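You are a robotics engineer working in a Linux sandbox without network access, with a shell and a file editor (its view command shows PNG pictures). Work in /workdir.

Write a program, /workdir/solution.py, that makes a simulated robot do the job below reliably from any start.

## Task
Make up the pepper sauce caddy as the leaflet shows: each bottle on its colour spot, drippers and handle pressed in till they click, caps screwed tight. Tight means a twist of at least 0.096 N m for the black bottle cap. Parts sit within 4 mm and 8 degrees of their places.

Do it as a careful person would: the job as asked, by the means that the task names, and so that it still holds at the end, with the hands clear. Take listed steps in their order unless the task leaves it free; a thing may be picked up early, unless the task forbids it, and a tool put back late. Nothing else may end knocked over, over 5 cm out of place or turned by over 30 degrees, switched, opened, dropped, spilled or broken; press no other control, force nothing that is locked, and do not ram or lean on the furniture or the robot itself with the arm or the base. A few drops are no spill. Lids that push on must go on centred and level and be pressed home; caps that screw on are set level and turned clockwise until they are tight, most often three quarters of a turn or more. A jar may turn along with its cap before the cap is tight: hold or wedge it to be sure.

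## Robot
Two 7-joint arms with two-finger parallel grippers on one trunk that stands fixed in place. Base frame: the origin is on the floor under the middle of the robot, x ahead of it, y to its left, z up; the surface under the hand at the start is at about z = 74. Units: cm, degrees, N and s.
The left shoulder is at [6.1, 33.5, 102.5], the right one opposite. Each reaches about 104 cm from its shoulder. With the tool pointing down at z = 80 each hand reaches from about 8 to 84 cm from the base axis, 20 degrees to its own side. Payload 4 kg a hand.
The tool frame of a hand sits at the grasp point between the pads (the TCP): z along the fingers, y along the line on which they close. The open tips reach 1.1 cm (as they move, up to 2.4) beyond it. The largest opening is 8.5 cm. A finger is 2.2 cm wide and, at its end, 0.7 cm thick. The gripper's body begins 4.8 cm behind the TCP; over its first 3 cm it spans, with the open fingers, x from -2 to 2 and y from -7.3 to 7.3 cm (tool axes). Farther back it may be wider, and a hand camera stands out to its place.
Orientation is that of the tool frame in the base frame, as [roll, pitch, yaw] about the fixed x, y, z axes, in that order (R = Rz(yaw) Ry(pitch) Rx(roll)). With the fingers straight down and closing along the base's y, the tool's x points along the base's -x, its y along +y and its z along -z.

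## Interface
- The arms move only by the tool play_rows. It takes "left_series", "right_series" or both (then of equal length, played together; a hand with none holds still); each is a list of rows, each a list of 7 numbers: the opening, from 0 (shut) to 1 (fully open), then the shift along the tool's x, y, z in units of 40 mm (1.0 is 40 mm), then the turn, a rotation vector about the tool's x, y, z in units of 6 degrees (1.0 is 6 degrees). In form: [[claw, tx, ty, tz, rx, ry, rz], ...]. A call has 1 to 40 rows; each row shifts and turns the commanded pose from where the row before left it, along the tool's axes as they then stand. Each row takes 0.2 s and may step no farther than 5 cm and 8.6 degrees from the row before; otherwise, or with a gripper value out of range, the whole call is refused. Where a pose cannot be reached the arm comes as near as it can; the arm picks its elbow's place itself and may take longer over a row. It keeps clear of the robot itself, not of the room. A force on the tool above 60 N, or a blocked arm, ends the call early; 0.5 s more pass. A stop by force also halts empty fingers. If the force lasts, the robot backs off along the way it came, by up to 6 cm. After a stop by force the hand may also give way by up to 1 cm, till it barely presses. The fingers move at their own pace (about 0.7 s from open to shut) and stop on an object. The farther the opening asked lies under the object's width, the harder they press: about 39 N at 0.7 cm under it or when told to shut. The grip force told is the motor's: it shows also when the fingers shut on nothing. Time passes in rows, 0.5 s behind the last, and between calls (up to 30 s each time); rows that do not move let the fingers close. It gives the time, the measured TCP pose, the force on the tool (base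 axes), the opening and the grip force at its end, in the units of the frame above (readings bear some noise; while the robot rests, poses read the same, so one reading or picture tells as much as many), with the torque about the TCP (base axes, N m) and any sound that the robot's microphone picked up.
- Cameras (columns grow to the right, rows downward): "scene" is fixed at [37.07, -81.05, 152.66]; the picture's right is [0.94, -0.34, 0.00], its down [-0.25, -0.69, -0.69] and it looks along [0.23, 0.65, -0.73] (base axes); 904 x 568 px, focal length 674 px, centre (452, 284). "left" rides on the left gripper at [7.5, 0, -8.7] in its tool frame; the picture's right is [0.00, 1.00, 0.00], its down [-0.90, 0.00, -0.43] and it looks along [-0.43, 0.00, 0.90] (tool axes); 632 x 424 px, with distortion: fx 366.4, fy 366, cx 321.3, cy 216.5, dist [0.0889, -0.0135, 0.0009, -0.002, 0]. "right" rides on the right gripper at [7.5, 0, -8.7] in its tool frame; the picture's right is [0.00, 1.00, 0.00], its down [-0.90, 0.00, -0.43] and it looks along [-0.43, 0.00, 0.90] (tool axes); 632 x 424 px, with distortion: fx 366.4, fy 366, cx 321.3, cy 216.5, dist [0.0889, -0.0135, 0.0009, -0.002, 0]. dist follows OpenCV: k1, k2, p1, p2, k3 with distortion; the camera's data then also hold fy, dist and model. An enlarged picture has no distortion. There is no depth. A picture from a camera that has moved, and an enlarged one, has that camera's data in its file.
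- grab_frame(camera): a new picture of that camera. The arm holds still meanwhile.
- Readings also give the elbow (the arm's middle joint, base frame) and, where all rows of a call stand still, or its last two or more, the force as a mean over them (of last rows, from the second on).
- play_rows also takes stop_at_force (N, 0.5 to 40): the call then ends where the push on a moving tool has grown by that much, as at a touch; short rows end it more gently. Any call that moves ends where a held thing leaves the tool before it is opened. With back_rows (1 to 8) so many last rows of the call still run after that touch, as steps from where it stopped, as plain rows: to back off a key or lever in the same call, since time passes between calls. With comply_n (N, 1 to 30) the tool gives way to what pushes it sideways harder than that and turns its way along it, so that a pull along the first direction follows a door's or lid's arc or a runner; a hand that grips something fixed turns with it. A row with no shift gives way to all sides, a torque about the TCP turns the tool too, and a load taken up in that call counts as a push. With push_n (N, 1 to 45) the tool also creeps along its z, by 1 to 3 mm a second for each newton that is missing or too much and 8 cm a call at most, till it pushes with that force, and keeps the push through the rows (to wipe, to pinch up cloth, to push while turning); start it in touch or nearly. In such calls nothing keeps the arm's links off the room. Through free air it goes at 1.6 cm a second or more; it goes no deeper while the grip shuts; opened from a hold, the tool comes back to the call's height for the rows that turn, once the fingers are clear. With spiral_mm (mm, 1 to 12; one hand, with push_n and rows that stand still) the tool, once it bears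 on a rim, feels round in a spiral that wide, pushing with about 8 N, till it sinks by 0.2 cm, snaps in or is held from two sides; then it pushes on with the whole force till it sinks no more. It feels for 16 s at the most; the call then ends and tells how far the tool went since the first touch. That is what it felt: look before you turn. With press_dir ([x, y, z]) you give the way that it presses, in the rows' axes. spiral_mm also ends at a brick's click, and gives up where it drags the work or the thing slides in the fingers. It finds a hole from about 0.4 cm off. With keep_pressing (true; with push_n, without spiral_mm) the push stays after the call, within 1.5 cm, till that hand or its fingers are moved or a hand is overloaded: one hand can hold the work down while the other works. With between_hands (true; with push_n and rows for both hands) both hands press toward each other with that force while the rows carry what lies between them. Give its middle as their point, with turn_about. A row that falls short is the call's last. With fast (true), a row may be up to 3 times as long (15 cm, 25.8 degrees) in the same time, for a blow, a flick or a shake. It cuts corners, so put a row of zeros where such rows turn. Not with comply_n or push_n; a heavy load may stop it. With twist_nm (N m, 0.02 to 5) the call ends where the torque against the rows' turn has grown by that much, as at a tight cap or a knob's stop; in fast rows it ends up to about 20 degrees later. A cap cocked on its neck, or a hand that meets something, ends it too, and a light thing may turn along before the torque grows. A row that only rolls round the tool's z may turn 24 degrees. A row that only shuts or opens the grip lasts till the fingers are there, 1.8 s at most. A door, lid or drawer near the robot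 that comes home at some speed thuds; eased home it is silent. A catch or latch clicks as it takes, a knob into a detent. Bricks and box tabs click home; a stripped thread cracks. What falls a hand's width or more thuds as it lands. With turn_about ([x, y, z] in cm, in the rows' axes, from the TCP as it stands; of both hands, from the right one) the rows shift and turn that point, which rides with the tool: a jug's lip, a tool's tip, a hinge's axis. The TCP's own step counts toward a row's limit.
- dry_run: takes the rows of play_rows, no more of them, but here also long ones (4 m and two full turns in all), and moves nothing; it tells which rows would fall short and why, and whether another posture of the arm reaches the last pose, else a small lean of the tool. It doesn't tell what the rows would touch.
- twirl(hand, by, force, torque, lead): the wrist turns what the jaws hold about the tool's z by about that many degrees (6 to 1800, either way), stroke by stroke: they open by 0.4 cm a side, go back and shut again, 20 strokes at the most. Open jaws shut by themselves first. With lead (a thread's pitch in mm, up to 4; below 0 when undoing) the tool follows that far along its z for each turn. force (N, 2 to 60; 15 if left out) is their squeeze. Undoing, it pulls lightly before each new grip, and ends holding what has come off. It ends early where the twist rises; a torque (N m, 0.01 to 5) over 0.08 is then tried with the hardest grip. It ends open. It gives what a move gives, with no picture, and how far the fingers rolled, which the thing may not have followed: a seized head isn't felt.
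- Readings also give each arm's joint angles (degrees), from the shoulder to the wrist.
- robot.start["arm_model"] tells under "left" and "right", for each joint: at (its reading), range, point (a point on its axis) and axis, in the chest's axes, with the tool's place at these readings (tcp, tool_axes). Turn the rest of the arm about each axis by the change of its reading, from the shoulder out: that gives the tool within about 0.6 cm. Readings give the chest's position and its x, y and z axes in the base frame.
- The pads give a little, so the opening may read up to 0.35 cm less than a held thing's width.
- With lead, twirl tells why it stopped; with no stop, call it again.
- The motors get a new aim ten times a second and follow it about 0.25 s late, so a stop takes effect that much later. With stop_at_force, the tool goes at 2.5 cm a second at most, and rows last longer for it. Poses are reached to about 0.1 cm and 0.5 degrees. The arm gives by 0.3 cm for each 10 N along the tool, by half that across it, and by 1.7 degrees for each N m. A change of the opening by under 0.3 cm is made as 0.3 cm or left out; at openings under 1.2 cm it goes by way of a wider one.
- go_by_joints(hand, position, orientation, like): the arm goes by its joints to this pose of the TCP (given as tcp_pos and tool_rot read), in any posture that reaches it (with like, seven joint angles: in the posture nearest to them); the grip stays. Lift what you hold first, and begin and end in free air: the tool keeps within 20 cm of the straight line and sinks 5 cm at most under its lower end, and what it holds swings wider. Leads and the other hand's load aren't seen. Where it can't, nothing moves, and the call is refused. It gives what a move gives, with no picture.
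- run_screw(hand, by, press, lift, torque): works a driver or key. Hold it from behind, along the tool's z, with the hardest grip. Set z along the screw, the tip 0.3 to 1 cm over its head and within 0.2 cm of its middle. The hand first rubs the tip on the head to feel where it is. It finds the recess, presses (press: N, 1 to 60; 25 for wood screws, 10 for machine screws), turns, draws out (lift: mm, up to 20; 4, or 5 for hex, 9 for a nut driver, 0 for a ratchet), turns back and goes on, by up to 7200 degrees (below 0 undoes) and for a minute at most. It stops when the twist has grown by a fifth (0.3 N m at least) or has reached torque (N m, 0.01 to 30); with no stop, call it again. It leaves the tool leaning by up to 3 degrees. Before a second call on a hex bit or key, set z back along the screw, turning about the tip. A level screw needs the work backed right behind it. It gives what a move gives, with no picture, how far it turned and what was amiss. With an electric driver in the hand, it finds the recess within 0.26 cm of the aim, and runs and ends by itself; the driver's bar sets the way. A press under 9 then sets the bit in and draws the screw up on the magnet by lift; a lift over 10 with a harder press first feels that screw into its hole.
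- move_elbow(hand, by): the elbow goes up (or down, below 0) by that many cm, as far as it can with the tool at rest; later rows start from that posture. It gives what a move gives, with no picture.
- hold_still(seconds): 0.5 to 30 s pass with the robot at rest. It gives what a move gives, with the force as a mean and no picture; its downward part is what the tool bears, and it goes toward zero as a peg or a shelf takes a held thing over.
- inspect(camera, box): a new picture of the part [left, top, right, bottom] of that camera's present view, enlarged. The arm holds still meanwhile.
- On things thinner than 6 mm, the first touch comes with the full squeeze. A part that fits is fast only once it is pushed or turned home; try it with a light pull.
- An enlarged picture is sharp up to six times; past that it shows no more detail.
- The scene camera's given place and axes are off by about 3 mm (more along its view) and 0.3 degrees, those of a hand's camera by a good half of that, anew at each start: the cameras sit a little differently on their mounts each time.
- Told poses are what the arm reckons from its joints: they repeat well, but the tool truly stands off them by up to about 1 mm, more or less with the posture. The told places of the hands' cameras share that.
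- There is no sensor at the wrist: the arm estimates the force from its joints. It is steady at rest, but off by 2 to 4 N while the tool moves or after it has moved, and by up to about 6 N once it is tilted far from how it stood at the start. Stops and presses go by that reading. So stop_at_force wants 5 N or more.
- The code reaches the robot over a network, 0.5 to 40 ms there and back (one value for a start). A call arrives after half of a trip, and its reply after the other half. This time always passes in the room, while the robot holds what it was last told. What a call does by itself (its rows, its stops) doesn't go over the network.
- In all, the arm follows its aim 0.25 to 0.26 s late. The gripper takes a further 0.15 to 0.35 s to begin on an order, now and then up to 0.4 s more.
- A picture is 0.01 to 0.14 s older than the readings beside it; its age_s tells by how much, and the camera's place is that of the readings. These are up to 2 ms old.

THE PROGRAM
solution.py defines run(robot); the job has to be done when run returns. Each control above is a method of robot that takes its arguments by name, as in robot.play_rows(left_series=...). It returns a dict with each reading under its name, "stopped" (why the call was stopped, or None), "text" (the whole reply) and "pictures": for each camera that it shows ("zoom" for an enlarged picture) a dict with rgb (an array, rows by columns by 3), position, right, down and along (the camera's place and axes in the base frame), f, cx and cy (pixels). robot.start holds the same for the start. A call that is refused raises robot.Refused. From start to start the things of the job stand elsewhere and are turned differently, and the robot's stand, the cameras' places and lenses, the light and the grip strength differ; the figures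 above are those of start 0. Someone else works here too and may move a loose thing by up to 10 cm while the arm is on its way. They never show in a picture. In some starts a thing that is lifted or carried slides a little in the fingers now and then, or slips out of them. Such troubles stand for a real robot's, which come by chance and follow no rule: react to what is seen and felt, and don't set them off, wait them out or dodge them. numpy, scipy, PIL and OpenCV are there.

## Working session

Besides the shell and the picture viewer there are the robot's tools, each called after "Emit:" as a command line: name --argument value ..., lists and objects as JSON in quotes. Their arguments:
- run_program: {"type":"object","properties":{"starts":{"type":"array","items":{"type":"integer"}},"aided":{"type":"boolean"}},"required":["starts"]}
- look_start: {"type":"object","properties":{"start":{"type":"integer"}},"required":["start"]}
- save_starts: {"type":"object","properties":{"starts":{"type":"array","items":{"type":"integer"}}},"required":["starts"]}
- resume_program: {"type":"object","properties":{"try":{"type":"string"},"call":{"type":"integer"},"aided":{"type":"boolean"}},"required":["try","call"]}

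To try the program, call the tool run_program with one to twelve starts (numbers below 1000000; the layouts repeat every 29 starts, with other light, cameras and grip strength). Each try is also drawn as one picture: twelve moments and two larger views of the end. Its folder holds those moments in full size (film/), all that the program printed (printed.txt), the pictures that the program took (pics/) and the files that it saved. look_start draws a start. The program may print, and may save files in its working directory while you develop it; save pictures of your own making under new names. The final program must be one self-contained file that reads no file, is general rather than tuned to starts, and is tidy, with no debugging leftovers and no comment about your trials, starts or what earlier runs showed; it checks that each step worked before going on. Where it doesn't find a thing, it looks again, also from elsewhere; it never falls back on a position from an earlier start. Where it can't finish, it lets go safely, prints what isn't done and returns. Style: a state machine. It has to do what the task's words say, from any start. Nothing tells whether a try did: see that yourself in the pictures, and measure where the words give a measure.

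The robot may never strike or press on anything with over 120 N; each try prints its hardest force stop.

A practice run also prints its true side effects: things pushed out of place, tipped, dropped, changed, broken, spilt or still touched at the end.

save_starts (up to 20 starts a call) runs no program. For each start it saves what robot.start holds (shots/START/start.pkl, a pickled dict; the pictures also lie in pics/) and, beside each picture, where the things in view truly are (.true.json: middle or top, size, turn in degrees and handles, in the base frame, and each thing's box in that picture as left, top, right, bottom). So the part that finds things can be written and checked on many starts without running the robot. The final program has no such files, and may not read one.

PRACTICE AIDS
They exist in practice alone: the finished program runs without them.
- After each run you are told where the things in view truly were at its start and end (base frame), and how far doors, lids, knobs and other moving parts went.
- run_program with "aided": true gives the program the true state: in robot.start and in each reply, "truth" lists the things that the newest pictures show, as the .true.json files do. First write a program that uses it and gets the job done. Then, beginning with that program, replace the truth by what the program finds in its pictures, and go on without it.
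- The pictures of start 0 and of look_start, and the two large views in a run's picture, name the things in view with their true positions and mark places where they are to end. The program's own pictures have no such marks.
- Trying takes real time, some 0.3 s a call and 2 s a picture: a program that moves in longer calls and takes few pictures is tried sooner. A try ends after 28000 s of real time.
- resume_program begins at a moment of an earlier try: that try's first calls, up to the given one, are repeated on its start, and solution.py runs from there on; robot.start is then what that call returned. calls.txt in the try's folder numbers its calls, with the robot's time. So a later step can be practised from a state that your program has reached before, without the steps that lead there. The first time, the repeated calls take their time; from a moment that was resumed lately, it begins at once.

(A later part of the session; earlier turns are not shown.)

```bash
cd /workdir; cat src/b_fit.py; cat src/e_kinds.py
```

```text
# ----------------------------------------------------------------------------
# Shapes, pictures, and the fit of a shape's edges to pictures
# ----------------------------------------------------------------------------

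class Shape:
    """A rigid thing: the edges that show in a picture, and its solids (glass hides nothing)."""

    def __init__(self, spacing):
        self.spacing = spacing
        self.points, self.tangents = np.zeros((0, 3)), np.zeros((0, 3))
        self.rods, self.boxes, self.drums, self.glass = [], [], [], []

    def _add(self, points, tangents):
        self.points = np.vstack([self.points, points])
        self.tangents = np.vstack([self.tangents, np.broadcast_to(tangents, points.shape)])

    def _along(self, a, b):
        count = max(1, int(norm(b - a) / self.spacing))
        return a + np.outer((np.arange(count) + 1) / (count + 1), b - a)

    def line(self, *corners):
        corners = np.array(corners, float)
        for a, b in zip(corners, corners[1:]):
            self._add(self._along(a, b), unit(b - a))

    def ring(self, centre, radius, u=X, v=Y, count=12):
        count = max(count, int(2 * np.pi * radius / self.spacing))
        angles = np.linspace(0, 2 * np.pi, count, endpoint=False)[:, None]
        self._add(centre + radius * (np.cos(angles) * u + np.sin(angles) * v),
                  np.cos(angles) * v - np.sin(angles) * u)

    def rod(self, a, b, radius):
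        """The two outlines of a cylinder, which depend on where it is seen from."""
        a, b = np.array(a, float), np.array(b, float)
        self.rods.append((self._along(a, b), unit(b - a), radius))

    def box(self, a, b):
        self.boxes.append((np.minimum(a, b), np.maximum(a, b)))

    def block(self, a, b):
        """A box whose top shows its four edges."""
        self.box(a, b)
        self.line((a[0], a[1], b[2]), (b[0], a[1], b[2]), b, (a[0], b[1], b[2]), (a[0], a[1], b[2]))

    def drum(self, radius, bottom, top):
        self.drums.append((radius, bottom, top))

    def edges(self, eye):
        points, tangents = [self.points], [self.tangents]
        for axis_points, axis, radius in self.rods:
            across = eye - axis_points[0]
            across -= axis * (across @ axis)
            cosine = min(0.99, radius / max(norm(across), 1e-6))
            for side in (-1, 1):
                sideways = side * np.sqrt(1 - cosine ** 2) * np.cross(axis, unit(across))
                points.append(axis_points + radius * (cosine * unit(across) + sideways))
                tangents.append(np.broadcast_to(axis, axis_points.shape))
        return np.vstack(points), np.vstack(tangents)

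    def hides(self, points, eye, grow=-0.02):
        """Which of the points the solids hide from the eye (all in the shape's frame)."""
        ray = eye - points
        ray = np.where(np.abs(ray) < 1e-9, 1e-9, ray)
        hidden = np.zeros(len(points), bool)
        for low, high in self.boxes:
            a, b = (low - grow - points) / ray, (high + grow - points) / ray
            enter, leave = np.minimum(a, b).max(1), np.maximum(a, b).min(1)
            hidden |= np.maximum(enter, 0) < np.minimum(leave, 1)
        for radius, bottom, top in self.drums:
            a, b = (bottom - grow - points[:, 2]) / ray[:, 2], (top + grow - points[:, 2]) / ray[:, 2]
            enter, leave = np.maximum(np.minimum(a, b), 0), np.minimum(np.maximum(a, b), 1)
            nearest = -(points[:, :2] * ray[:, :2]).sum(1) / (ray[:, :2] ** 2).sum(1)
            nearest = np.minimum(np.maximum(nearest, enter), leave)
            hidden |= (enter < leave) & (norm(points[:, :2] + nearest[:, None] * ray[:, :2]) < radius + grow)
        return hidden

    def distance(self, points):
        """How far each point is from the nearest solid (below zero inside it)."""
        boxes = (np.abs(points - (low + high) / 2) - (high - low) / 2 for low, high in self.boxes)
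        drums = (np.stack([norm(points[..., :2]) - radius,
                           np.abs(points[..., 2] - (bottom + top) / 2) - (top - bottom) / 2], -1)
                 for radius, bottom, top in self.drums + self.glass)
        return functools.reduce(np.minimum, (norm(np.maximum(beyond, 0)) + np.minimum(beyond.max(-1), 0)
                                             for beyond in itertools.chain(boxes, drums)))

    def clouds(self, count=2):
        """For each solid, points on its outside."""
        angles = np.radians(np.arange(0, 360, 45))
        return ([lattice(*np.linspace(low, high, count).T) for low, high in self.boxes]
                + [np.array([(radius * np.cos(a), radius * np.sin(a), z) for a in angles for z in (bottom, top)])
                   for radius, bottom, top in self.drums + self.glass])


class View:
    """A picture with its camera's pose (x right, y down, z along) and what stands in the way."""

    def __init__(self, picture, mount=np.eye(4)):
        axes = np.array([picture[k] for k in ("right", "down", "along")], float).T
        self.told = frame(picture["position"], Rotation.from_matrix(axes).as_matrix())
        self.pose = self.told @ mount
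        self.rgb = picture["rgb"].astype(np.float32)
        self.focal = np.array([picture["f"], picture.get("fy", picture["f"])], float)
        self.centre = np.array([picture["cx"], picture["cy"]], float) - 0.5
        self.distortion = picture.get("dist")
        self.size = np.array(self.rgb.shape[1::-1])
        self.blockers = []

    @property
    def eye(self):
        return self.pose[:3, 3]

    def seen_from(self, pose):
        """The same view with its poses given in another frame."""
        view, back = copy.copy(self), inverse(pose)
        view.pose = back @ self.pose
        view.blockers = [(shape, back @ at, grow) for shape, at, grow in self.blockers]
        return view

    def project(self, points):
        local = (points - self.eye) @ self.pose[:3, :3]
        xy = np.clip(local[..., :2] / np.maximum(local[..., 2:], 1e-3), -1.6, 1.6)
        if self.distortion is not None:
            k1, k2, p1, p2, k3 = self.distortion
            x, y, r2 = xy[..., 0], xy[..., 1], np.minimum((xy ** 2).sum(-1), 2.0)
            gain = 1 + r2 * (k1 + r2 * (k2 + r2 * k3))
            xy = np.stack([x * gain + 2 * p1 * x * y + p2 * (r2 + 2 * x * x),
                           y * gain + p1 * (r2 + 2 * y * y) + 2 * p2 * x * y], -1)
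        return xy * self.focal + self.centre

    def scale(self, point):
        """Pixels per cm at a point."""
        return self.focal[0] / max(1.0, (point - self.eye) @ self.pose[:3, 2])

    def inside(self, pixels, margin=2):
        return ((pixels >= margin) & (pixels < self.size - 1 - margin)).all(-1)

    def sees(self, points, margin=2):
        seen = self.inside(self.project(points), margin)
        for shape, pose, grow in self.blockers:
            back = inverse(pose)
            seen[seen] = ~shape.hides(apply(back, points[seen]), apply(back, self.eye), grow)
        return seen

    def sample(self, pixels, image=None):
        flat = pixels.reshape(len(pixels), -1, 2).astype(np.float32)
        image = self.rgb if image is None else image
        values = cv2.remap(image, flat, None, cv2.INTER_LINEAR, borderMode=cv2.BORDER_REPLICATE)
        return values.reshape(pixels.shape[:-1] + image.shape[2:])


class EdgeProbe:
    """How strong an edge is at each distance across a shape's expected edges in one picture."""

    STEPS = 24

    def __init__(self, view, shape, pose, span):
        eye = apply(inverse(pose), view.eye)
        local, tangents = shape.edges(eye)
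        points = apply(pose, local)
        pixels = view.project(points)
        scale = view.scale(points.mean(0))
        along = (view.project(points + 0.01 * tangents @ pose[:3, :3].T) - pixels) / (0.01 * scale)
        keep = view.sees(points, 5) & ~shape.hides(local, eye) & (norm(along) > 0.2)
        self.view, self.local, self.pixels = view, local[keep], pixels[keep]
        self.count = int(keep.sum())
        self.step = max(0.5, span * scale / self.STEPS)
        self.pixel = 1 / scale
        along = unit(along[keep])
        self.normal = along[:, ::-1] * [1, -1]
        if not self.count:
            return
        across = np.arange(-self.STEPS - 6, self.STEPS + 7) * self.step
        width = np.linspace(-1, 1, 7) * min(5.0, 0.25 * shape.spacing * scale)
        grid = (self.pixels[:, None, None] + across[:, None, None] * self.normal[:, None, None]
                + width[:, None] * along[:, None, None])
        profile = view.sample(grid).mean(2)
        profile = cv2.GaussianBlur(profile, (9, 1), max(0.8, 1.0 / self.step))
        slope = norm(profile[:, 2:] - profile[:, :-2]) / (2 * min(self.step, 1.0))
        slope = slope[:, 4:-4] * 120 / (60 + profile[:, 5:-5].mean(2))
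        left, middle, right = slope[:, :-2], slope[:, 1:-1], slope[:, 2:]
        is_peak = (middle >= left) & (middle > right)
        between = 0.5 * (left - right) / np.minimum(left + right - 2 * middle, -1e-6)
        self.places = (np.arange(-self.STEPS, self.STEPS + 1) + between * is_peak) * self.step * self.pixel
        self.strength = is_peak * middle ** 2 / (middle ** 2 + 5.0 ** 2)

    def offsets(self, pose):
        """How far (cm) the edges of the shape in this pose lie across from the probed ones."""
        return ((self.view.project(apply(pose, self.local)) - self.pixels) * self.normal).sum(1) * self.pixel


def fit_edges(views, shape, pose_of, spread, tolerance=0.03, start=None):
    """Fits pose_of(numbers) to the pictures; spread is the doubt about each number.

    Gives the numbers, the share of the edges that the pictures bear out, and the numbers' doubt."""
    spread = np.array(spread, float)
    numbers = np.zeros(len(spread)) if start is None else np.array(start, float)
    trials = np.random.default_rng(0).normal(size=(1500, len(spread)))
    support, doubt = 0.0, spread
    for stage, span in enumerate((None, 6 * tolerance, 4 * tolerance)):
        pose = pose_of(numbers)
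        moved = [pose_of(numbers + step) for step in np.diag(spread * 0.01)]
        if span is None:
            corners = shape.edges(10 * Z)[0]
            reach = norm(np.hstack([apply(m, corners) - apply(pose, corners) for m in moved]))
            span = max(8 * tolerance, 200 * np.percentile(reach, 75))
        probes = [p for p in (EdgeProbe(v, shape, pose, span) for v in views) if p.count]
        if sum(p.count for p in probes) < 8:
            return numbers, 0.0, spread
        slopes = np.vstack([np.stack([p.offsets(m) * 100 for m in moved], 1) for p in probes])
        places, strength = np.vstack([p.places for p in probes]), np.vstack([p.strength for p in probes])
        sharp = np.concatenate([np.full(p.count, max(tolerance, 0.9 * p.pixel)) for p in probes])
        prior, change = numbers / spread, np.zeros(len(spread))
        if stage == 0:
            cell = np.concatenate([np.full(p.count, p.step * p.pixel) for p in probes])
            rows = np.arange(len(cell))
            for size, blur in ((1.0, 3.0), (0.4, 1.8), (0.15, 1.2)):
                field = np.pad(cv2.GaussianBlur(strength, (13, 1), blur), ((0, 0), (1, 1)))
                guesses = change + size * trials * (np.arange(len(trials)) > 0)[:, None]
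                columns = (np.rint(some @ slopes.T / cell).astype(int) + EdgeProbe.STEPS + 1
                           for some in np.split(guesses, 15))
                score = np.concatenate([field[rows, np.clip(at, 0, field.shape[1] - 1)].mean(1) for at in columns])
                change = guesses[np.argmax(score * np.exp(-0.01 * norm(prior + guesses) ** 2))]
        for widen in (2.5, 2.0, 1.5, 1.2, 1.0, 1.0):
            misses = places - (slopes @ change)[:, None]
            pull = strength * np.exp(-0.5 * (misses / (widen * sharp[:, None])) ** 2)
            best = np.arange(len(pull)), pull.argmax(1)
            weight = pull[best] / (1.5 * sharp) ** 2
            normal = slopes.T @ (slopes * weight[:, None]) + np.eye(len(spread))
            change = change + np.linalg.solve(normal, slopes.T @ (weight * misses[best]) - prior - change)
        numbers = numbers + change * spread
        support, doubt = float(pull[best].mean()), np.sqrt(np.diag(np.linalg.inv(normal))) * spread
    return numbers, support, doubt


def best_of(fits):
    """Of several (support, pose), the pose that the pictures bear out best."""
    return max(fits, key=lambda fit: fit[0])[1]


# ----------------------------------------------------------------------------
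# Kinds of things: how each is told in a picture and where it may be gripped
# ----------------------------------------------------------------------------

class Grip:
    """Where the fingertips stand in a part's frame, and the width that they close on."""

    def __init__(self, tips, width):
        self.tips, self.width = tips, width
        self.pose = tips @ shift(z=-finger_tip(width))


class Kind:
    """marks: groups of (look, points at one height); period: the turn after which it looks the same;
    grips: for the standing part; rests: the ways it can lie, from the least fallen on."""

    def __init__(self, name, shape, marks=(), period=180, grips=(), rests=()):
        self.name, self.shape, self.marks, self.period = name, shape, marks, period
        self.grips, self.rests = grips, rests
        self.turns = np.array([turn(z=yaw) for yaw in range(0, 360, period or 15)])
        self.outline = np.vstack(shape.clouds())
        self.foot = self.outline[self.outline[:, 2] < 0.15]
        self.height = self.outline[:, 2].max()
        self.radius = norm(self.outline[:, :2]).max()
        self.middle = self.height / 2 * Z
        self.flip = shift(z=self.height) @ turn(x=180)
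        self.skin = np.vstack(shape.clouds(3))
        inner = np.random.default_rng(0).uniform(self.outline.min(0), self.outline.max(0), (600, 3))
        self.body = inner[shape.hides(inner, inner + 1e-3, -0.15)][:16]


class Rest:
    """A way for a fallen part to lie, so turned that a hand that leans toward -x can turn it further up.

    The fingers close along y on width, with their tips at one of the points; levers are the grips that turn it."""

    def __init__(self, pose, width, points, levers=((0, -45), (180, 45))):
        def grip(point, yaw, pitch):
            tips = shift(*point) @ shift(z=0.9 * np.sin(np.radians(abs(pitch)))) @ upright(yaw, pitch)
            return Grip(inverse(pose) @ tips, width)

        self.pose, self.levers = pose, [grip(point, *lever) for point in points for lever in levers if point[0] <= 0]
        self.grips = [grip(point, yaw, pitch) for point in points for yaw in (0, 180) for pitch in range(-60, 61, 15)]


def toppled(height, middle):
    """The pose of a part that lies with its top toward -x and its axis at that height."""
    return shift(z=height) @ turn(y=-90) @ shift(z=-middle)


def border(half_x, half_y, height):
    xs, ys = np.linspace(-half_x, half_x, 9), np.linspace(-half_y, half_y, 7)
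    return np.vstack([lattice(xs, ys[[0, -1]], [height]), lattice(xs[[0, -1]], ys, [height])])


def round_grips(width, height, rise, pitches):
    """Grips from all sides; leaning fingers stay higher by rise times the lean's tangent."""
    return [Grip(shift(z=height + rise * np.tan(np.radians(abs(pitch)))) @ upright(yaw, pitch), width)
            for yaw in range(0, 360, 15) for pitch in pitches]


def bottle_kind(colour):
    marks = [("solid", border(1.6, 1.6, 1.5)), ("solid", border(1.6, 1.6, 6.0)), ("clear", border(2.9, 2.9, 6.0)),
             (colour, circle(0.8, 7.0))]
    return Kind(colour + " bottle", bottle_shape(), marks, 90,
                round_grips(2.2, COLLAR + 0.2, 0.8, (0, -12, 12, -24, 24, -33, 33)),
                [Rest(toppled(2.1, 5.0), 4.2, [(0, 0, 0.7), (2.6, 0, 0.7)]),
                 Rest(toppled(2.7, 5.0) @ turn(z=45), 5.45, [(0, 0, 1.3), (2.6, 0, 1.3)])])


def divider_kind(name, half, slot_on_top, places):
    grips = [Grip(shift(x, 0, 2.7) @ upright(yaw, pitch), 0.8)
             for x in places for yaw in (0, 180) for pitch in (0, -10, 10, -20, 20)]
    middle, end = PLATE_HEIGHT / 2, half - 2.6
    on_end = Rest(toppled(half, middle), 0.8, [(-0.3, 0, half + end - 0.5)], [(0, -45)])
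    upside_down = Rest(shift(z=PLATE_HEIGHT) @ turn(x=180), 0.8, [(-end, 0, 1.8)])
    flat = Rest(shift(z=0.4) @ turn(x=-90) @ shift(z=-middle), PLATE_HEIGHT, [(-end, 0, 0.2), (end, 0, 0.2)])
    return Kind(name, divider_shape(half, slot_on_top), (), 180, grips, [on_end, upside_down, flat])


COLOURS = ("brown", "green", "yellow", "red")
BOTTLES = {colour: bottle_kind(colour) for colour in COLOURS}
LEAFLET = Kind("leaflet", leaflet_shape(),
               [("white", lattice([0.577 * z], np.linspace(-20, 20, 21), [z])) for z in (1.0, 5.0)]
               + [("clear", lattice([-1.0], np.linspace(-20, 20, 21), [0])),
                  ("clear", lattice([1.7], [-23.5, -22.3, 22.3, 23.5], [3.0]))], 360)
STRIP = Kind("wooden strip", strip_shape(), [("pine", border(8.3, 1.4, 1.2)), ("clear", border(9.9, 2.9, 1.2))])
RACK = Kind("rack", rack_shape(),
            [("solid", border(8.8, 5.3, 0.4)), ("clear", border(10.4, 6.9, 0.4)),
             ("pine", border(8.5, 1, 2.4) + RACK_PITCH * Y)], 360)
CADDY = Kind("caddy", caddy_shape(),
             [("cedar", border(5.7, 5.45, RIM)), ("solid", border(8.0, 5.3, 0.4)), ("clear", border(9.5, 6.9, 0.4))],
             180, [Grip(shift(0, y, RIM - 2.6) @ upright(yaw, pitch), 1.0)
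                   for y in (-5.45, 5.45) for yaw in (0, 180) for pitch in (0, -15, 15)])
LONG = divider_kind("long divider", 5.9, True, [0])
SHORT = divider_kind("short divider", 5.34, False, [-2, 2])
DIVIDERS = (LONG, SHORT)
HANDLE = Kind("handle", handle_shape(), (), 180,
              [Grip(shift(z=BAR) @ upright(yaw, pitch, roll) @ shift(z=1.3), 1.8)
               for yaw in (0, 180) for pitch in (0, -12, 12) for roll in (-20, 20, -28, 28)],
              [Rest(turn(y=1.6) @ toppled(0.7, BAR / 2) @ turn(z=90), 1.0, lattice([-3, 4], [-SOCKET, SOCKET], [0.2]),
                    [(0, -45), (0, -30), (180, 60), (180, 45), (180, 30)])])
IN_RACK = {kind: shift(0, y, RACK_FLOOR) for kind, y in ((LONG, -RACK_PITCH), (SHORT, 0), (HANDLE, RACK_PITCH))}
LEANS_IN_RACK = [shift(z=1) @ turn(x=angle) @ shift(z=-1) for angle in (-7, 7, -3.5, 3.5)]
DRIPPER = Kind("dripper", dripper_shape(), [("white", circle(0.6, 1.4)), ("clear", circle(1.8, 1.2))], 0,
               round_grips(2.1, PLUG + 0.2, 0.4, (0, -10, 10, -20, 20)),
               [Rest(toppled(1.0, 1.2), 2.1, [(0, 0, 0.2)])])
CAP = Kind("cap", cap_shape(), [("black", circle(0.9, 2.9)), ("solid", circle(0.9, 0.4)), ("clear", circle(2.2, 2.0))],
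           0, round_grips(CAP_WIDTH, 1.4, 0, (0, -10, 10, -20, 20)),
           [Rest(toppled(CAP_WIDTH / 2, 1.9), CAP_WIDTH, [(0, 0, 0.4)])])


class Thing:
    """A thing on the table, in a hand, or on another thing that it then moves with."""

    def __init__(self, kind, pose, carrier=None):
        self.kind, self.carrier, self.local = kind, carrier, pose

    @property
    def pose(self):
        return self.carrier.pose @ self.local if self.carrier else self.local

    @property
    def middle(self):
        return apply(self.pose, self.kind.middle)

    def stands(self):
        return self.pose[2, 2] > 0.95

    def is_on_edge(self):
        """Whether it is a loose divider that stands on its foot, or leans on something from there."""
        return self.kind in DIVIDERS and self.carrier is None and self.pose[2, 2] > 0.3 > abs(self.pose[2, 0])

    def is_top_up(self):
        return self.stands() or self.is_on_edge()

    def sits_in(self, seat, along, up):
        """Whether it is in a seat, or no farther than given along the seat's x and above it."""
        off = inverse(seat) @ self.pose
        is_square = not self.kind.period or abs(wrap(heading(off), self.kind.period)) < 8
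        return is_square and off[2, 2] > 0.99 and (np.abs(off[:3, 3]) < (along, 0.5, up)).all()

    def grips(self):
        """A fallen part may be taken in any way that leaves the fingers' line about level."""
        if self.is_top_up():
            return self.kind.grips
        grips = [Grip(turned @ grip.tips, grip.width)
                 for turned in self.kind.turns for rest in self.kind.rests for grip in rest.grips]
        ups, slope = [self.pose[2] @ grip.pose for grip in grips], 0.6 if self.kind.period else 0.14
        return [grip for grip, up in zip(grips, ups) if up[2] < -0.45 and abs(up[1]) < slope]

    def rests_on(self, other):
        """Whether this is the other thing or is carried by it."""
        return self is other or isinstance(self.carrier, Thing) and self.carrier.rests_on(other)

    def put(self, pose, carrier):
        self.carrier, self.local = carrier, inverse(carrier.pose) @ pose if carrier else pose
```

```bash
cd /workdir; cat src/h_job.py | head -420
```

```text
# ----------------------------------------------------------------------------
# The job as a state machine
# ----------------------------------------------------------------------------

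# Views of the table for the left hand (mirrored for the right): x, y, the tool's yaw and pitch, distance.
SIDE_VIEWS = ((58, 30, 40, 0, 48), (72, 30, 180, 36, 46), (38, 12, -120, -10, 48), (52, 40, -70, 0, 42))
MIDDLE_VIEWS = ((60, 2, 20, 0, 48), (76, -4, 150, 40, 46))
PARKED = (47, 53, -50, 0, 42)
VIEW_CHANGES = ((0, 0, 0, 0, 0), (-6, 8, -25, 0, 2), (-3, -8, 20, 0, -4))
# Where a part bears on the rim, the next tries go aside by these steps: toward the camera, across, and turned.
ASIDE = ((0, 0, 0), (0, 0, 0), (1, 0, 0), (-1, 0, 0), (0, 1, 0), (0, -1, 0), (0, 0, 1), (0, 0, -1),
         (2, 0, 0), (-2, 0, 0), (1, 1, 0), (-1, -1, 0), (1, -1, 0), (-1, 1, 0))
TIGHT, FIRM = 0.17, 0.27    # N m: a twist that proves a cap tight though the reading is rough, and the most to use
PATIENCE = 14               # troubles and detours for one step


class Missing(Trouble):
    def __init__(self, thing):
        super().__init__(f"the {thing.kind.name} is not where it was")
        self.thing = thing


class Step:
    """One part to be put into its seat on a base or, without a base, onto a free place of the table.

    Heights over the seat: at entry the two meet, from gap above that the hand aims, and at slack the part
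    counts as in. A step that is given its part is a detour, which only makes that part fit to be taken;
    it may leave the part lying, as rest says."""

    def __init__(self, name, kind, base=None, seat=None, entry=0.0, gap=2.5, slack=0.35, part=None, rest=None):
        self.name, self.kind, self.base, self.seat = name, kind, base, seat
        self.entry, self.gap, self.slack = entry, gap, slack
        self.part, self.is_detour = part, part is not None
        self.rest, self.misses = rest, 0


class Job:
    """Each state is a method that returns the next one.

    A Trouble, or pictures from which nothing can be reckoned, lead to the state recover."""

    def __init__(self, robot):
        self.arms = [Arm(robot, side) for side in ("right", "left")]
        self.first_views = [arm.calibrate() for arm in self.arms]
        self.things, self.steps, self.undone, self.lost = [], [], [], []
        self.failed_grasps, self.tried_seats = [], []
        self.grasp = self.seat = None
        self.has_aimed = False
        self.troubles = self.searches = self.clicks = self.rounds = 0

    def run(self):
        state = self.survey
        while state:
            try:
                state = state()
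            except (Trouble, ValueError, LookupError, cv2.error) as trouble:
                state = self.recover(trouble)

    # Helpers: what is where

    @property
    def step(self):
        return self.steps[0]

    @property
    def rack(self):
        return self.all_of(RACK)[0]

    def all_of(self, kind):
        return [thing for thing in self.things if thing.kind is kind]

    def obstacles(self, *but):
        return [thing for thing in self.things if not isinstance(thing.carrier, Arm) and thing not in but]

    def seat_pose(self):
        return self.step.base.pose @ self.seat if self.step.base else self.seat

    def tool_over_seat(self, height):
        return shift(z=height) @ self.seat_pose() @ inverse(self.step.part.local)

    def has_clicked(self):
        return self.grasp.arm.clicks > self.clicks

    def height_left(self):
        """How far the highest point of the part's foot is over its seat."""
        part = self.step.part
        return (apply(part.pose, part.kind.foot) - apply(self.seat_pose(), part.kind.foot))[:, 2].max()

    def hover_height(self, seat):
        """How high over its seat the part is clear of all things, whichever way it is a little off."""
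        step = self.step
        if not step.base:
            return step.gap
        height = 13.0 if step.kind is HANDLE and not step.is_detour else step.entry + step.gap
        while height < 16 and part_clearance(step.kind, shift(z=height) @ seat, self.obstacles(step.part)) < 1.4:
            height += 0.5
        return height

    # Helpers: moving

    def travel(self, arm, goal):
        path = route(arm, goal, self.obstacles())
        if not arm.can_follow(path):
            raise Blocked(f"the way is out of the {arm.side} arm's reach")
        arm.go(path)

    def take_post(self, arm, post):
        x, y, yaw, pitch, distance = post
        pose = viewpoint(arm, (x, arm.outward * y, TABLE), upright(arm.outward * yaw, pitch), distance)
        if arm.joints[1] < 0:
            arm.unwind(pose)
        self.travel(arm, pose)

    def use(self, arm):
        if arm is not self.arm:
            self.take_post(self.arm, PARKED)
            self.arm = arm

    def descend(self, slowly_from, beyond):
        """Lowers the part till it touches, but no farther than that beyond its seat."""
        start, left = self.arm.aim, self.height_left()
        near, end = (shift(z=-way) @ start for way in (max(0.0, left - slowly_from), left + beyond))
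        self.arm.follow(line(start, near, 0.35) + line(near, end, 0.1), stop_at_force=9)

    def let_go(self):
        """Leaves the part in its seat."""
        self.step.part.put(self.seat_pose(), self.step.base)
        self.arm.held = None
        self.arm.set_opening(self.grasp.width + LET_GO)

    # Helpers: looking

    def look_round(self, change):
        """Pictures of the whole table from both hands."""
        views = []
        for arm, posts in zip(self.arms, (SIDE_VIEWS, SIDE_VIEWS[:1] + MIDDLE_VIEWS + SIDE_VIEWS[1:])):
            self.use(arm)
            for post in posts:
                self.take_post(arm, np.add(post, change))
                views.append(arm.look())
        return views

    def sight(self, thing, spread, points=None, likely=()):
        """Looks closely at a thing; gives the support and its pose.

        spread is the doubt in level axes, and likely are changes of the pose that are worth a try."""
        arm, pose = self.arm, thing.pose
        if points is None:
            points = thing.kind.outline
        view = arm.look(np.vstack([apply(pose, points) + aside for aside in circle(2.5 * spread[0], 0, 4)]))
        view.blockers += [(other.kind.shape, other.pose, 0.05) for other in self.obstacles(thing)
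                          if apart(other.pose, pose) < 25]
        axes = pose if thing.stands() else shift(*thing.middle)

        def fit(change, doubt=0.05):
            def pose_of(n):
                return axes @ change @ nudge(n) @ inverse(axes) @ pose
            numbers, support, _ = fit_edges([view], thing.kind.shape, pose_of, spread)
            return support - doubt, pose_of(numbers)

        fits = [fit(np.eye(4), 0.0)]
        if fits[0][0] < 0.65:
            changes = [*likely] + [shift(*aside) for aside in circle(2.5, 0, 6) * spread[:3]]
            changes += [turn(z=times * spread[5]) for times in (-3, 3, -6, 6) if thing.kind.period]
            fits += map(fit, changes)
            if not thing.kind.period and not thing.carrier:
                fits.append(any_attitude(view, thing))
        support, found = max(fits, key=lambda pair: pair[0])
        return support, found if thing.stands() else told_by_slot([view], thing.kind, found)

    def view_of_load(self):
        """A picture of the held part, with all poses in the tool's frame."""
        arm, part = self.arm, self.arm.held
        view = arm.look(np.vstack([apply(part.pose, part.kind.outline) + aside for aside in circle(0.7, 0, 4)]))
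        view.blockers = view.blockers[:1] + [(other.kind.shape, other.pose, 0.05) for other in self.obstacles()
                                             if apart(other.pose, part.pose) < 15]
        return view.seen_from(arm.pose)

    def sight_load(self, widely=True):
        """Looks how the held part sits in the fingers, in which it may have slid or swung by its weight.

        The handle's posts are faint against the caddy, so it is looked at from several heights on the way down.
        A divider is seen edge-on, so the picture has to speak clearly for a change."""
        arm, part = self.arm, self.arm.held
        views, pads = [self.view_of_load()], shift(z=finger_tip(arm.width) - 0.7)
        by_the_post = part.kind is HANDLE and self.grasp.width < 1.4
        twist = 3.0 if by_the_post else {0: 0.01, 90: 2.0}.get(part.kind.period, 0.4)

        def fit(local, wide=1, roll=0.4, doubt=0.0):
            pivot = shift(*(inverse(local) @ pads)[:3, 3])

            def local_of(n):
                return pads @ nudge([*n[:5], 0]) @ inverse(pads) @ local @ pivot @ turn(z=n[5]) @ inverse(pivot)
            spread = [0.12 * wide, 0.07, 0.1 * wide, roll, 1.2 * wide, twist]
            numbers, support, _ = fit_edges(views, part.kind.shape, local_of, spread)
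            return support - 0.01 * (wide - 1) - doubt, local_of(numbers)

        fits = [fit(part.local)]
        if widely and part.kind is HANDLE and not by_the_post:
            for _ in range(0 if self.step.is_detour else 2):
                arm.move(shift(z=-2.5) @ arm.aim)
                views.append(self.view_of_load())
            fits = [fit(part.local @ shift(z=BAR) @ turn(x=roll) @ shift(z=-BAR), wide, 0.8)
                    for roll in np.arange(-9, 10, 1.5) for wide in (1, 3)]
        elif widely:
            down = -arm.pose[2, :3]
            lever = np.cross(apply(part.local, part.kind.middle) - pads[:3, 3], down)[1]
            swings = np.sign(lever) * np.arange(0, 20 if abs(lever) > 1 else 1, 4)
            fits += [fit(shift(*drop * down) @ pads @ turn(y=swing) @ inverse(pads) @ part.local, doubt=0.04)
                     for drop in (0, 0.4, 0.8, 1.2) for swing in swings]
        if widely:
            fits += [fit(best_of(fits), wide) for wide in (4, 9)]
        best = fit(best_of(fits))
        return fits[0] if part.kind in DIVIDERS and best[0] < fits[0][0] + 0.09 else best

    def measure_load(self, widely=True):
        support, local = self.sight_load(widely)
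        if support < 0.4:
            raise Trouble(f"the {self.arm.held.kind.name} is not plain to see in the fingers")
        self.arm.held.local = local

    def measure_base(self):
        """Looks where the seat is now; a bottle with its dripper in is told by the dripper.

        On a detour the fingers may hide the rack, and its holes are then felt for where they were last seen."""
        step = self.step
        target, points = step.base, None
        if step.kind is CAP:
            target, = [thing for thing in self.all_of(DRIPPER) if thing.carrier is step.base]
        if step.kind is DRIPPER:
            points = np.vstack([circle(1.6, MOUTH), circle(1.6, COLLAR)])
        support, pose = self.sight(target, [0.15, 0.15, 0.06, 0.01, 0.01, 1.0], points)
        if support < 0.5 and step.is_detour:
            return
        if support < 0.55:
            farther = self.sight(target, [0.6, 0.6, 0.06, 0.01, 0.01, 4.0], points)
            support, pose = farther if farther[0] > 0.53 else (support, pose)
        if support < 0.47:
            raise Missing(step.base.carrier or step.base)
        step.base.put(pose if target is step.base else pose @ inverse(target.local), step.base.carrier)

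    def measure_turn(self):
        """Looks how far the caddy has turned about a cap while that was tightened."""
        bottle, caddy = self.step.base, self.step.base.carrier
        turns = [bottle.local @ turn(z=-angle) @ inverse(bottle.local) for angle in range(3, 22, 3)]
        support, pose = self.sight(caddy, [0.12, 0.12, 0.06, 0.01, 0.01, 1.2], likely=turns)
        if support > 0.45:
            caddy.put(pose, None)

    # Helpers: choosing

    def levers(self):
        """The hands and grips that can turn the part further up from how the step lays it."""
        step, homes = self.step, self.rack.pose @ IN_RACK[HANDLE] @ HANDLE.turns
        return [(arm, lever) for arm in self.arms for lever in (step.rest.levers if step.rest else ())
                if step.kind is not HANDLE or arm.strain(homes @ lever.pose).min() < np.inf]

    def seats(self):
        """The poses in which the step may leave its part, and their costs."""
        step, others = self.step, self.obstacles(self.step.part)
        if step.base:
            return step.base.pose @ step.seat @ step.kind.turns, np.zeros(len(step.kind.turns))
        if step.kind is CADDY:
            return places_for_caddy(step.part, self.arms, others)
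        return places_for_part(step.part, step.rest, self.levers(), self.arms, others, self.tried_seats)

    def choose(self, grasps, is_held=False):
        """Chooses among grasps, and how the part is to be left. Tells whether any will do."""
        step, choice, (seats, costs) = self.step, {}, self.seats()
        hover = shift(z=self.hover_height(seats[0]))

        @functools.cache
        def onward_cost(i):
            grasps = [Grasp(arm, Thing(step.kind, seats[i]), lever) for arm, lever in self.levers()]
            return cheapest(grasps, lambda grasp: grasp.arm.strain(seats[i] @ grasp.grip) / 2,
                            lambda grasp: grasp.crowding(self.obstacles(step.part)))[1]

        def first_cost(grasp):
            arm = grasp.arm
            change = 1.0 if arm is not self.arm else abs(arm.spin_to(grasp.ways()[0][0])) / 500
            return (grasp.strain() + change + apart(grasp.thing.pose, seats[costs.argmin()]) / 30
                    + 10 * sum(grasp.is_like(other) for other in self.failed_grasps))

        def further_cost(grasp):
            arm, cost = grasp.arm, 0 if is_held else grasp.crowding(self.obstacles())
            turned = min(step.kind.turns if step.rest else [np.eye(4)], key=lambda t: (seats[0] @ t @ grasp.grip)[2, 2])
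            tools, others = seats @ (turned @ grasp.grip), self.obstacles(grasp.thing, step.base)
            if cost == np.inf or tools[0, 2, 2] > -0.4:
                return np.inf
            strains = (costs + np.maximum(arm.strain(tools), arm.strain(hover @ tools))
                       + abs(arm.posture(tools)[4] - arm.posture(grasp.thing.pose @ grasp.grip)[4]) / 500)

            def crowded(i):
                poses = tools[i], hover @ tools[i], tools[i] @ shift(z=-STANDOFF)
                here = crowding(min(hand_clearance(pose, grasp.width + LET_GO, others) for pose in poses)) / 2
                looks_away = step.base is not None and (tools[i] @ arm.camera)[2, 2] > -0.4
                return here + onward_cost(i) if step.rest and here < np.inf else here + 10 * looks_away

            ranks = np.unique(np.geomspace(1, len(seats), 48).round()).astype(int) - 1
            best, more = cheapest(np.argsort(strains)[ranks], strains.__getitem__, crowded)
            choice[grasp] = seats[best or 0] @ turned
            return cost + more + grasp.slant(choice[grasp] @ grasp.grip)

        grasp, _ = cheapest(grasps, (lambda _: 0) if is_held else first_cost, further_cost)
        if grasp:
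            self.grasp, step.part = grasp, grasp.thing
            self.seat = inverse(step.base.pose) @ choice[grasp] if step.base else choice[grasp]
        return grasp is not None

    def plan_detour(self, part, grasps, is_held=False):
        """Puts a step first that sets a part down to be taken afresh: as it stood at first if that can be done,
        else as little fallen as can be."""
        detours = [Step("set down", part.kind, part=part, rest=rest) for rest in (None, *part.kind.rests)]
        if part.kind is HANDLE:
            detours[0] = Step("put back", HANDLE, self.rack, IN_RACK[HANDLE], 2.0, 1.5, 0.6, part)
        for detour in detours:
            self.steps.insert(0, detour)
            if self.choose(grasps, is_held):
                return True
            self.steps.pop(0)
        return False

    # States: the plain course of the job

    def survey(self):
        """Finds all things and lists the steps of the leaflet."""
        survey, things = Survey(self.first_views + self.look_round(VIEW_CHANGES[self.troubles % 3])), []
        self.first_views = []
        for kind in [LEAFLET, CADDY, RACK, STRIP, *list(BOTTLES.values())[::-1]] + [CAP] * 4 + [DRIPPER] * 4:
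            pose = survey.find(kind)
            if pose is None:
                raise Trouble(f"no {kind.name} in sight")
            found = [Thing(kind, pose)]
            if kind is RACK:
                found += [Thing(part, home, found[0]) for part, home in IN_RACK.items()]
            for thing in found:
                survey.explain(thing)
            things += found
        caddy = things[1]
        spots, floor = survey.spots(caddy), shift(z=FLOOR)
        self.things, self.troubles = things, 0
        bottles = [self.all_of(BOTTLES[colour])[0] for colour in COLOURS]
        if max(norm(caddy.pose[:2, 3] - arm.shoulder[:2]) for arm in self.arms) > EASY_REACH:
            self.steps.append(Step("caddy brought nearer", CADDY))
        self.steps += [Step("long divider", LONG, caddy, floor, RIM - FLOOR, 2.0),
                       Step("short divider", SHORT, caddy, floor @ turn(z=90), RIM - FLOOR, 2.0)]
        self.steps += [Step(colour + " bottle", BOTTLES[colour], caddy, shift(*spots[colour]), RIM - FLOOR, 2.0)
                       for colour in COLOURS]
        self.steps += [Step("dripper of the " + bottle.kind.name, DRIPPER, bottle, shift(z=MOUTH - PLUG),
                            PLUG, 3.0, 0.45) for bottle in bottles]
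        self.steps += [Step("cap of the " + bottle.kind.name, CAP, bottle, shift(z=COLLAR + 0.1), 2.4, 4.5, 1.8)
                       for bottle in bottles]
        self.steps.append(Step("handle", HANDLE, caddy, floor, SOCKET_TOP - FLOOR, 1.0, 0.6))
        return self.plan

    def plan(self):
        """Chooses the part, the hand and the grip; a part that has fallen or is hard to take is set down first."""
        if not self.steps:
            return self.finish
        step, self.has_aimed = self.step, False
        parts = [t for t in self.all_of(step.kind) if t.carrier is None or t.carrier.kind is RACK]
        step.part = parts[0]
        if self.choose(grasps_of([part for part in parts if part.is_top_up()], self.arms)):
            return self.approach
        self.troubles += 1
        for part in parts if self.troubles <= PATIENCE else ():
            grasps = [grasp for grasp in grasps_of([part], self.arms)
                      if grasp.strain() < np.inf and grasp.crowding(self.obstacles()) < np.inf]
            if grasps and self.plan_detour(part, grasps):
                return self.approach
        if self.troubles <= PATIENCE and apply(step.part.pose, step.kind.outline)[:, 2].max() < TABLE + 7:
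            return self.drag
        raise Trouble(f"no clear grip on the {step.kind.name}")

    def approach(self):
        """Brings the hand over the part and looks where it is now."""
        part = self.step.part
        self.use(self.grasp.arm)
        self.arm.opening = self.grasp.width + SPARE
        self.travel(self.arm, self.grasp.ways()[0][0])
        yaw = min(8.0, 12 / part.kind.radius) if part.kind.period else 0.01
        spread = [0.3, 0.3, 0.06, 0.01, 0.01, yaw] if part.stands() else [0.25, 0.25, 0.06, 1.0, 1.0, 2.0]
        if part.carrier:
            support, pose = self.sight(part, [0.3, 0.12, 0.06, 0.8, 0.01, 0.8], likely=LEANS_IN_RACK)
        else:
            support, pose = self.sight(part, spread)
        if support < (0.45 if part.stands() else 0.35):
            raise Missing(part)
        lies_otherwise = pose[:3, 2] @ part.pose[:3, 2] < 0.93
        part.put(pose, part.carrier)
        return self.resume if lies_otherwise else self.take

    def take(self):
        arm, part, width = self.arm, self.step.part, self.grasp.width
        way_in, way_out = self.grasp.ways()
        arm.settle(way_in[0], np.zeros((1, 3)), 0.12)
        if not arm.follow(through(way_in, 0.5), stop_at_force=12):
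            if norm(arm.pose[:3, 3] - way_in[-1][:3, 3]) > 0.4:
                raise Trouble(f"the fingers met something on their way to the {part.kind.name}")
            arm.move(shift(z=0.15) @ arm.pose)
        arm.set_opening(width - 0.8)
        if abs(arm.width - width) > 0.35:
            raise Trouble(f"the fingers closed to {arm.width:.1f} cm on the {part.kind.name}")
        part.carrier, part.local, arm.held, arm.held_width = arm, inverse(self.grasp.grip), part, width
        arm.go(through([arm.aim] + way_out, 0.6))
        return self.carry

    def carry(self):
        self.rounds, self.clicks, self.has_aimed = 0, self.grasp.arm.clicks, True
        self.travel(self.arm, self.tool_over_seat(self.hover_height(self.seat_pose())))
        return self.aim

    def aim(self):
        """Looks at the held part and at its seat, and again from nearer where the first look was from afar."""
        arm, step = self.arm, self.step
        self.measure_load()
        if not step.base:
```

```bash
cd /workdir; sed -n 420,706p src/h_job.py
```

```text
        if not step.base:
            return self.set_down
        if step.kind in DIVIDERS and norm(rotation_vector(step.part.local @ self.grasp.grip)) > 6:
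            raise Trouble(f"the {step.kind.name} has swung in the fingers")
        self.measure_base()
        near, height = step.entry + step.gap, self.height_left()
        if height > near + 2:
            arm.go(through([arm.aim, self.tool_over_seat(height), self.tool_over_seat(near)], 1.5), stop_at_force=12)
            self.measure_load(widely=False)
            self.measure_base()
        return self.enter

    def enter(self):
        """Feels the part's foot past the rim."""
        arm, step = self.arm, self.step
        along, across, turned = 0.07 * np.array(ASIDE[step.misses % len(ASIDE)])
        pivot = shift(*self.seat_pose()[:3, 3]) @ turn(z=heading(arm.aim))
        aside = pivot @ shift(along, across) @ turn(z=np.degrees(turned / max(step.kind.radius, 3))) @ inverse(pivot)
        arm.settle(aside @ self.tool_over_seat(step.entry + 0.3), apply(step.part.local, step.kind.foot))
        is_free = arm.follow(line(arm.aim, shift(z=-1.1) @ arm.aim, 0.1), stop_at_force=7)
        if step.kind.radius > 4:
            if not is_free:
                return self.miss
            self.measure_load(widely=step.kind is not HANDLE)
        return self.lower if self.height_left() < step.entry - 0.3 else self.miss

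    def lower(self):
        step = self.step
        self.descend(step.slack + 0.2, 0.35)
        if self.height_left() > step.slack:
            return self.miss
        if step.is_detour:
            return self.release
        return {DRIPPER: self.press, HANDLE: self.push_home, CAP: self.screw}.get(step.kind, self.release)

    def set_down(self):
        step = self.step
        self.arm.settle(self.tool_over_seat(step.gap), apply(step.part.local, step.kind.outline), 0.08)
        self.descend(0.8, 1.0)
        self.tried_seats.append(self.seat)
        return self.release

    def miss(self):
        """Lifts the part off the rim for another try; now and then it is to be taken afresh."""
        step = self.step
        step.misses += 1
        self.arm.move(shift(z=self.hover_height(self.seat_pose()) - self.height_left()) @ self.arm.pose, 1.0)
        if step.misses % (3 if step.kind in DIVIDERS else 7) == 0:
            raise Trouble(f"the {step.kind.name} does not go in")
        return self.aim

    def press(self):
        """Presses the held part in till it clicks."""
        for force in (22, 30):
            self.arm.push_down(force)
            if self.has_clicked():
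                return self.release
        return self.push_home

    def push_home(self):
        """Lets go of the part and presses on its top with shut fingers till it clicks."""
        arm, step = self.arm, self.step
        self.let_go()
        arm.move(arm.aim @ shift(z=-4.5), 1.5)
        arm.set_opening(0)
        yaw, top = split(arm.aim)[1], step.kind.height + (0.3 if step.kind is HANDLE else 0)
        for along, force in ((0, 40), (-5.5, 40), (5.5, 40), (0, 45)) if step.kind is HANDLE else ((0, 40),):
            point = shift(*apply(step.part.pose, (along, 0, top)))
            pose = min((point @ upright(yaw, pitch, roll) @ shift(z=-finger_tip(1.1))
                        for pitch in (0, -10, 10) for roll in (0, -10, 10)), key=lambda p: arm.strain(p) + lean(p) / 5)
            arm.move(shift(z=1.5) @ pose, 2.0)
            arm.follow(line(arm.aim, shift(z=-0.5) @ pose, 0.25), stop_at_force=8)
            arm.push_down(force)
            arm.move(shift(z=1.5) @ pose, 1.0)
            if along > 0 and self.has_clicked():
                break
        if not self.has_clicked():
            self.undone.append(f"{step.name} (no click was heard)")
        arm.opening = 5.0
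        self.travel(arm, self.seat_pose() @ self.grasp.grip @ shift(z=-STANDOFF))
        return self.check

    def screw(self):
        """Lets the cap settle on its thread and sets the hand upright round it."""
        arm, cap = self.arm, self.step.part
        self.let_go()
        arm.move(shift(*cap.pose[:3, 3] + 1.7 * Z) @ upright(split(arm.pose)[1]) @ shift(z=-finger_tip(CAP_WIDTH)), 1)
        return self.run_down

    def run_down(self):
        arm = self.arm
        arm.call("twirl", hand=arm.side, by=900, force=20, torque=0.06, lead=2.5)
        arm.aim, arm.opening = arm.pose, arm.width
        return self.tighten

    def tighten(self):
        """Turns the cap on with the hardest grip while the cell holds the bottle, then sets the bottle square."""
        arm, twists = self.arm, [0.0]
        arm.set_opening(0)
        idle = arm.twist
        while len(twists) < 6 or len(twists) < 9 and sorted(twists)[-2] < FIRM:
            arm.follow([arm.aim @ turn(z=angle) for angle in (2, 4, 4, 4)])
            twists.append(arm.twist - idle)
        arm.follow([arm.aim @ turn(z=-angle) for angle in (2, 4, 6, 8)])
        self.rounds += 1
        if sorted(twists)[-2] < TIGHT:
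            if self.rounds < 4:
                return self.screw
            self.undone.append(f"{self.step.name} (it did not come tight)")
        return self.release

    def release(self):
        self.let_go()
        self.arm.move(self.arm.aim @ shift(z=-STANDOFF), 1.5)
        return self.check

    def check(self):
        step = self.step
        support, pose = self.sight(step.part, [0.12, 0.12, 0.15, 0.5, 0.5, 1.0])
        if support < 0.4 or norm(pose[:3, 3] - step.part.pose[:3, 3]) > 0.6:
            raise Trouble(f"the {step.kind.name} does not sit in its place")
        if step.kind is CAP and step.base:
            self.measure_turn()
        return self.next_step

    def next_step(self):
        if not self.steps.pop(0).is_detour:
            self.troubles, self.searches, self.failed_grasps, self.tried_seats = 0, 0, [], []
        return self.plan

    def finish(self):
        self.take_post(self.arm, PARKED)
        return self.report

    def report(self):
        left = self.undone + [step.name for step in self.steps if not step.is_detour]
        for name in left if self.things else ["all of it, as not all things were found"]:
            print("Not done:", name)

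    # States: after a trouble

    def recover(self, trouble):
        """Decides what to do about a trouble; moves nothing."""
        arm = self.arm
        print("Trouble:", trouble)
        self.troubles += 1
        for each in self.arms:
            each.aim = each.pose
        has_slipped = arm.has_lost_load()
        if has_slipped:
            arm.held.put(arm.held.pose, None)
            arm.held = None
        if self.troubles > PATIENCE + 2 or not self.steps and self.things:
            return self.report
        if self.troubles > (PATIENCE if self.things else 3):
            return self.give_up
        if not self.things:
            return self.survey
        part = self.step.part
        if arm.held:
            self.lost = [trouble.thing] if isinstance(trouble, Missing) else []
            return self.lift_clear
        if not has_slipped and not isinstance(trouble, Missing) and self.grasp:
            self.failed_grasps.append(self.grasp)
        self.lost = [thing for thing in self.things if thing.carrier is None and part.rests_on(thing)
                     and thing is not part] + [part]
        return self.back_off

    def lift_clear(self):
        """Lifts the held part clear; then looks for its lost base, or sets the part down to take it afresh."""
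        arm = self.arm
        ways = [line(arm.aim, pose, 1.0) for pose in (shift(z=4) @ arm.aim, arm.aim @ shift(z=-4))]
        way = max(ways, key=lambda way: round(min(1, *(clearance(arm, pose, self.obstacles()) for pose in way))))
        arm.withdraw(way[-1])
        if self.lost:
            return self.search
        if self.step.is_detour:
            self.tried_seats.append(self.seat_pose())
            self.steps.pop(0)
        self.failed_grasps.append(self.grasp)
        if not self.plan_detour(arm.held, [self.grasp], True) and not self.choose([self.grasp], True):
            raise Trouble(f"no place to set the {arm.held.kind.name} down")
        return self.carry

    def back_off(self):
        arm = self.arm
        arm.set_opening(max(arm.width, self.grasp.width + LET_GO) if self.grasp else arm.width)
        if hand_clearance(arm.pose, arm.opening, self.things) < 3:
            arm.withdraw(arm.aim @ shift(z=-STANDOFF))
        return self.search

    def search(self):
        """Looks from several sides for things that were moved or have fallen; then over the whole table."""
        arm, views = self.arm, []
        self.searches += 1
        if not arm.held:
            arm.opening = FULL_OPENING
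        if self.searches % 4 or arm.held:
            aside = circle(5, 0, 5)[2 * self.searches % 5] * (self.searches > 1)
            hands = [arm] + [other for other in self.arms if other is not arm and not arm.held]
            for hand, pose in lookouts(hands, [*self.lost[-1].middle[:2], TABLE] + aside, self.obstacles(*self.lost)):
                with contextlib.suppress(Blocked):
                    self.use(hand)
                    self.travel(hand, pose)
                    views.append(hand.look())
                if len(views) == 4:
                    break
        if len(views) < 2:
            views += self.look_round(VIEW_CHANGES[self.searches // 4 % 3]) if not arm.held else [arm.look()]
        for first, lost in enumerate(self.lost):
            known = [thing for thing in self.obstacles() if not any(map(thing.rests_on, self.lost[first:]))]
            self.relocate(lost, Lookout(views, known, "dark wood" if lost.kind is SHORT else "solid"))
        return self.carry if arm.held else self.resume

    def relocate(self, lost, lookout):
        """Notes where a lost thing is now, and whether that is its place in the rack or the step's seat."""
        kind, step = lost.kind, self.step
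        homes = [(self.rack, self.rack.pose @ IN_RACK[kind] @ leaning, 3.0, 0.5)
                 for leaning in [np.eye(4)] + LEANS_IN_RACK[:2] * (kind is HANDLE) if kind in IN_RACK]
        if lost is step.part and step.base and not step.is_detour and self.has_aimed:
            homes.append((step.base, self.seat_pose(), 0.5, step.slack + 0.2))
        pose = lookout.locate(lost, [home[1] for home in homes]) if kind.rests else lookout.find(kind)
        if pose is None:
            raise Missing(lost)
        if not kind.rests:
            pose = pose @ turn(z=180 * round(wrap(heading(lost.pose) - heading(pose)) / 180))
        lost.put(pose, None)
        homes.sort(key=lambda home: norm(apply(home[1], kind.middle) - lost.middle))
        homes.append((None, shift(*pose[:2, 3], TABLE) @ turn(z=heading(pose)), 0.5, 0.3))
        for base, seat, along, up in homes:
            if lost.sits_in(seat, along, up):
                lost.put(seat @ shift((inverse(seat) @ pose)[0, 3] if base is self.rack else 0), base)
                break

    def resume(self):
        """Goes on with the step; a part that is in its seat already is only fastened."""
        arm, step = self.arm, self.step
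        if step.is_detour:
            self.steps.pop(0)
        if step.is_detour or not step.base or step.part.carrier is not step.base:
            return self.plan
        if step.kind not in (DRIPPER, CAP, HANDLE) or step.kind is not CAP and self.has_clicked():
            return self.next_step
        self.use(self.grasp.arm)
        arm, grip = self.arm, step.part.pose @ self.grasp.grip
        arm.opening = self.grasp.width + LET_GO
        self.travel(arm, grip @ shift(z=-STANDOFF))
        arm.move(shift(z=1.0) @ grip, 0.5, stop_at_force=12)
        return self.screw if step.kind is CAP else self.push_home

    def drag(self):
        """With shut fingers, brings a part that cannot be gripped where it lies into the open.

        It is drawn under a light press; but off the rack, which would go along with that, it is pushed."""
        part, rack, others = self.step.part, self.rack, self.obstacles(self.step.part)
        on_rack = (np.abs(apply(inverse(rack.pose), part.middle)[:2]) < (7, 5.6)).all()
        arm, pose, way = plan_push(part, rack, self.arms, others) if on_rack else plan_drag(part, self.arms, others)
        self.use(arm)
        arm.set_opening(0)
        self.travel(arm, shift(z=1.5) @ pose)
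        if on_rack:
            arm.follow(through([arm.aim, pose, shift(*way) @ pose], 0.5), stop_at_force=8)
        else:
            arm.follow(line(arm.aim, shift(z=-2.5) @ pose, 0.2), stop_at_force=6)
            arm.bear_down(8, [arm.aim] * 3 + line(arm.aim, shift(*way) @ arm.aim, 0.3))
            arm.ease_off(8)
        arm.move(shift(z=4.0) @ arm.aim, 1.5)
        swept = np.linspace(0, way, 9)[:, None] + apply(part.pose, part.kind.skin)
        self.lost = [t for t in others if t.carrier is None and gaps(swept, [t], 1).min() < 0.5] + [part]
        part.put(shift(*way) @ part.pose, None)
        return self.search

    def give_up(self):
        """Lowers what is held till it touches, lets go, and takes the hand away."""
        arm = self.arm
        if arm.held:
            drop = apply(arm.held.pose, arm.held.kind.outline)[:, 2].min() - TABLE + 0.5
            arm.follow(line(arm.aim, shift(z=-drop) @ arm.aim, 0.5), stop_at_force=8)
            arm.held.put(arm.held.pose, None)
            arm.held = None
            arm.set_opening(arm.width + LET_GO)
            arm.withdraw(arm.aim @ shift(z=-STANDOFF))
        return self.finish


def run(robot):
    Job(robot).run()
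```

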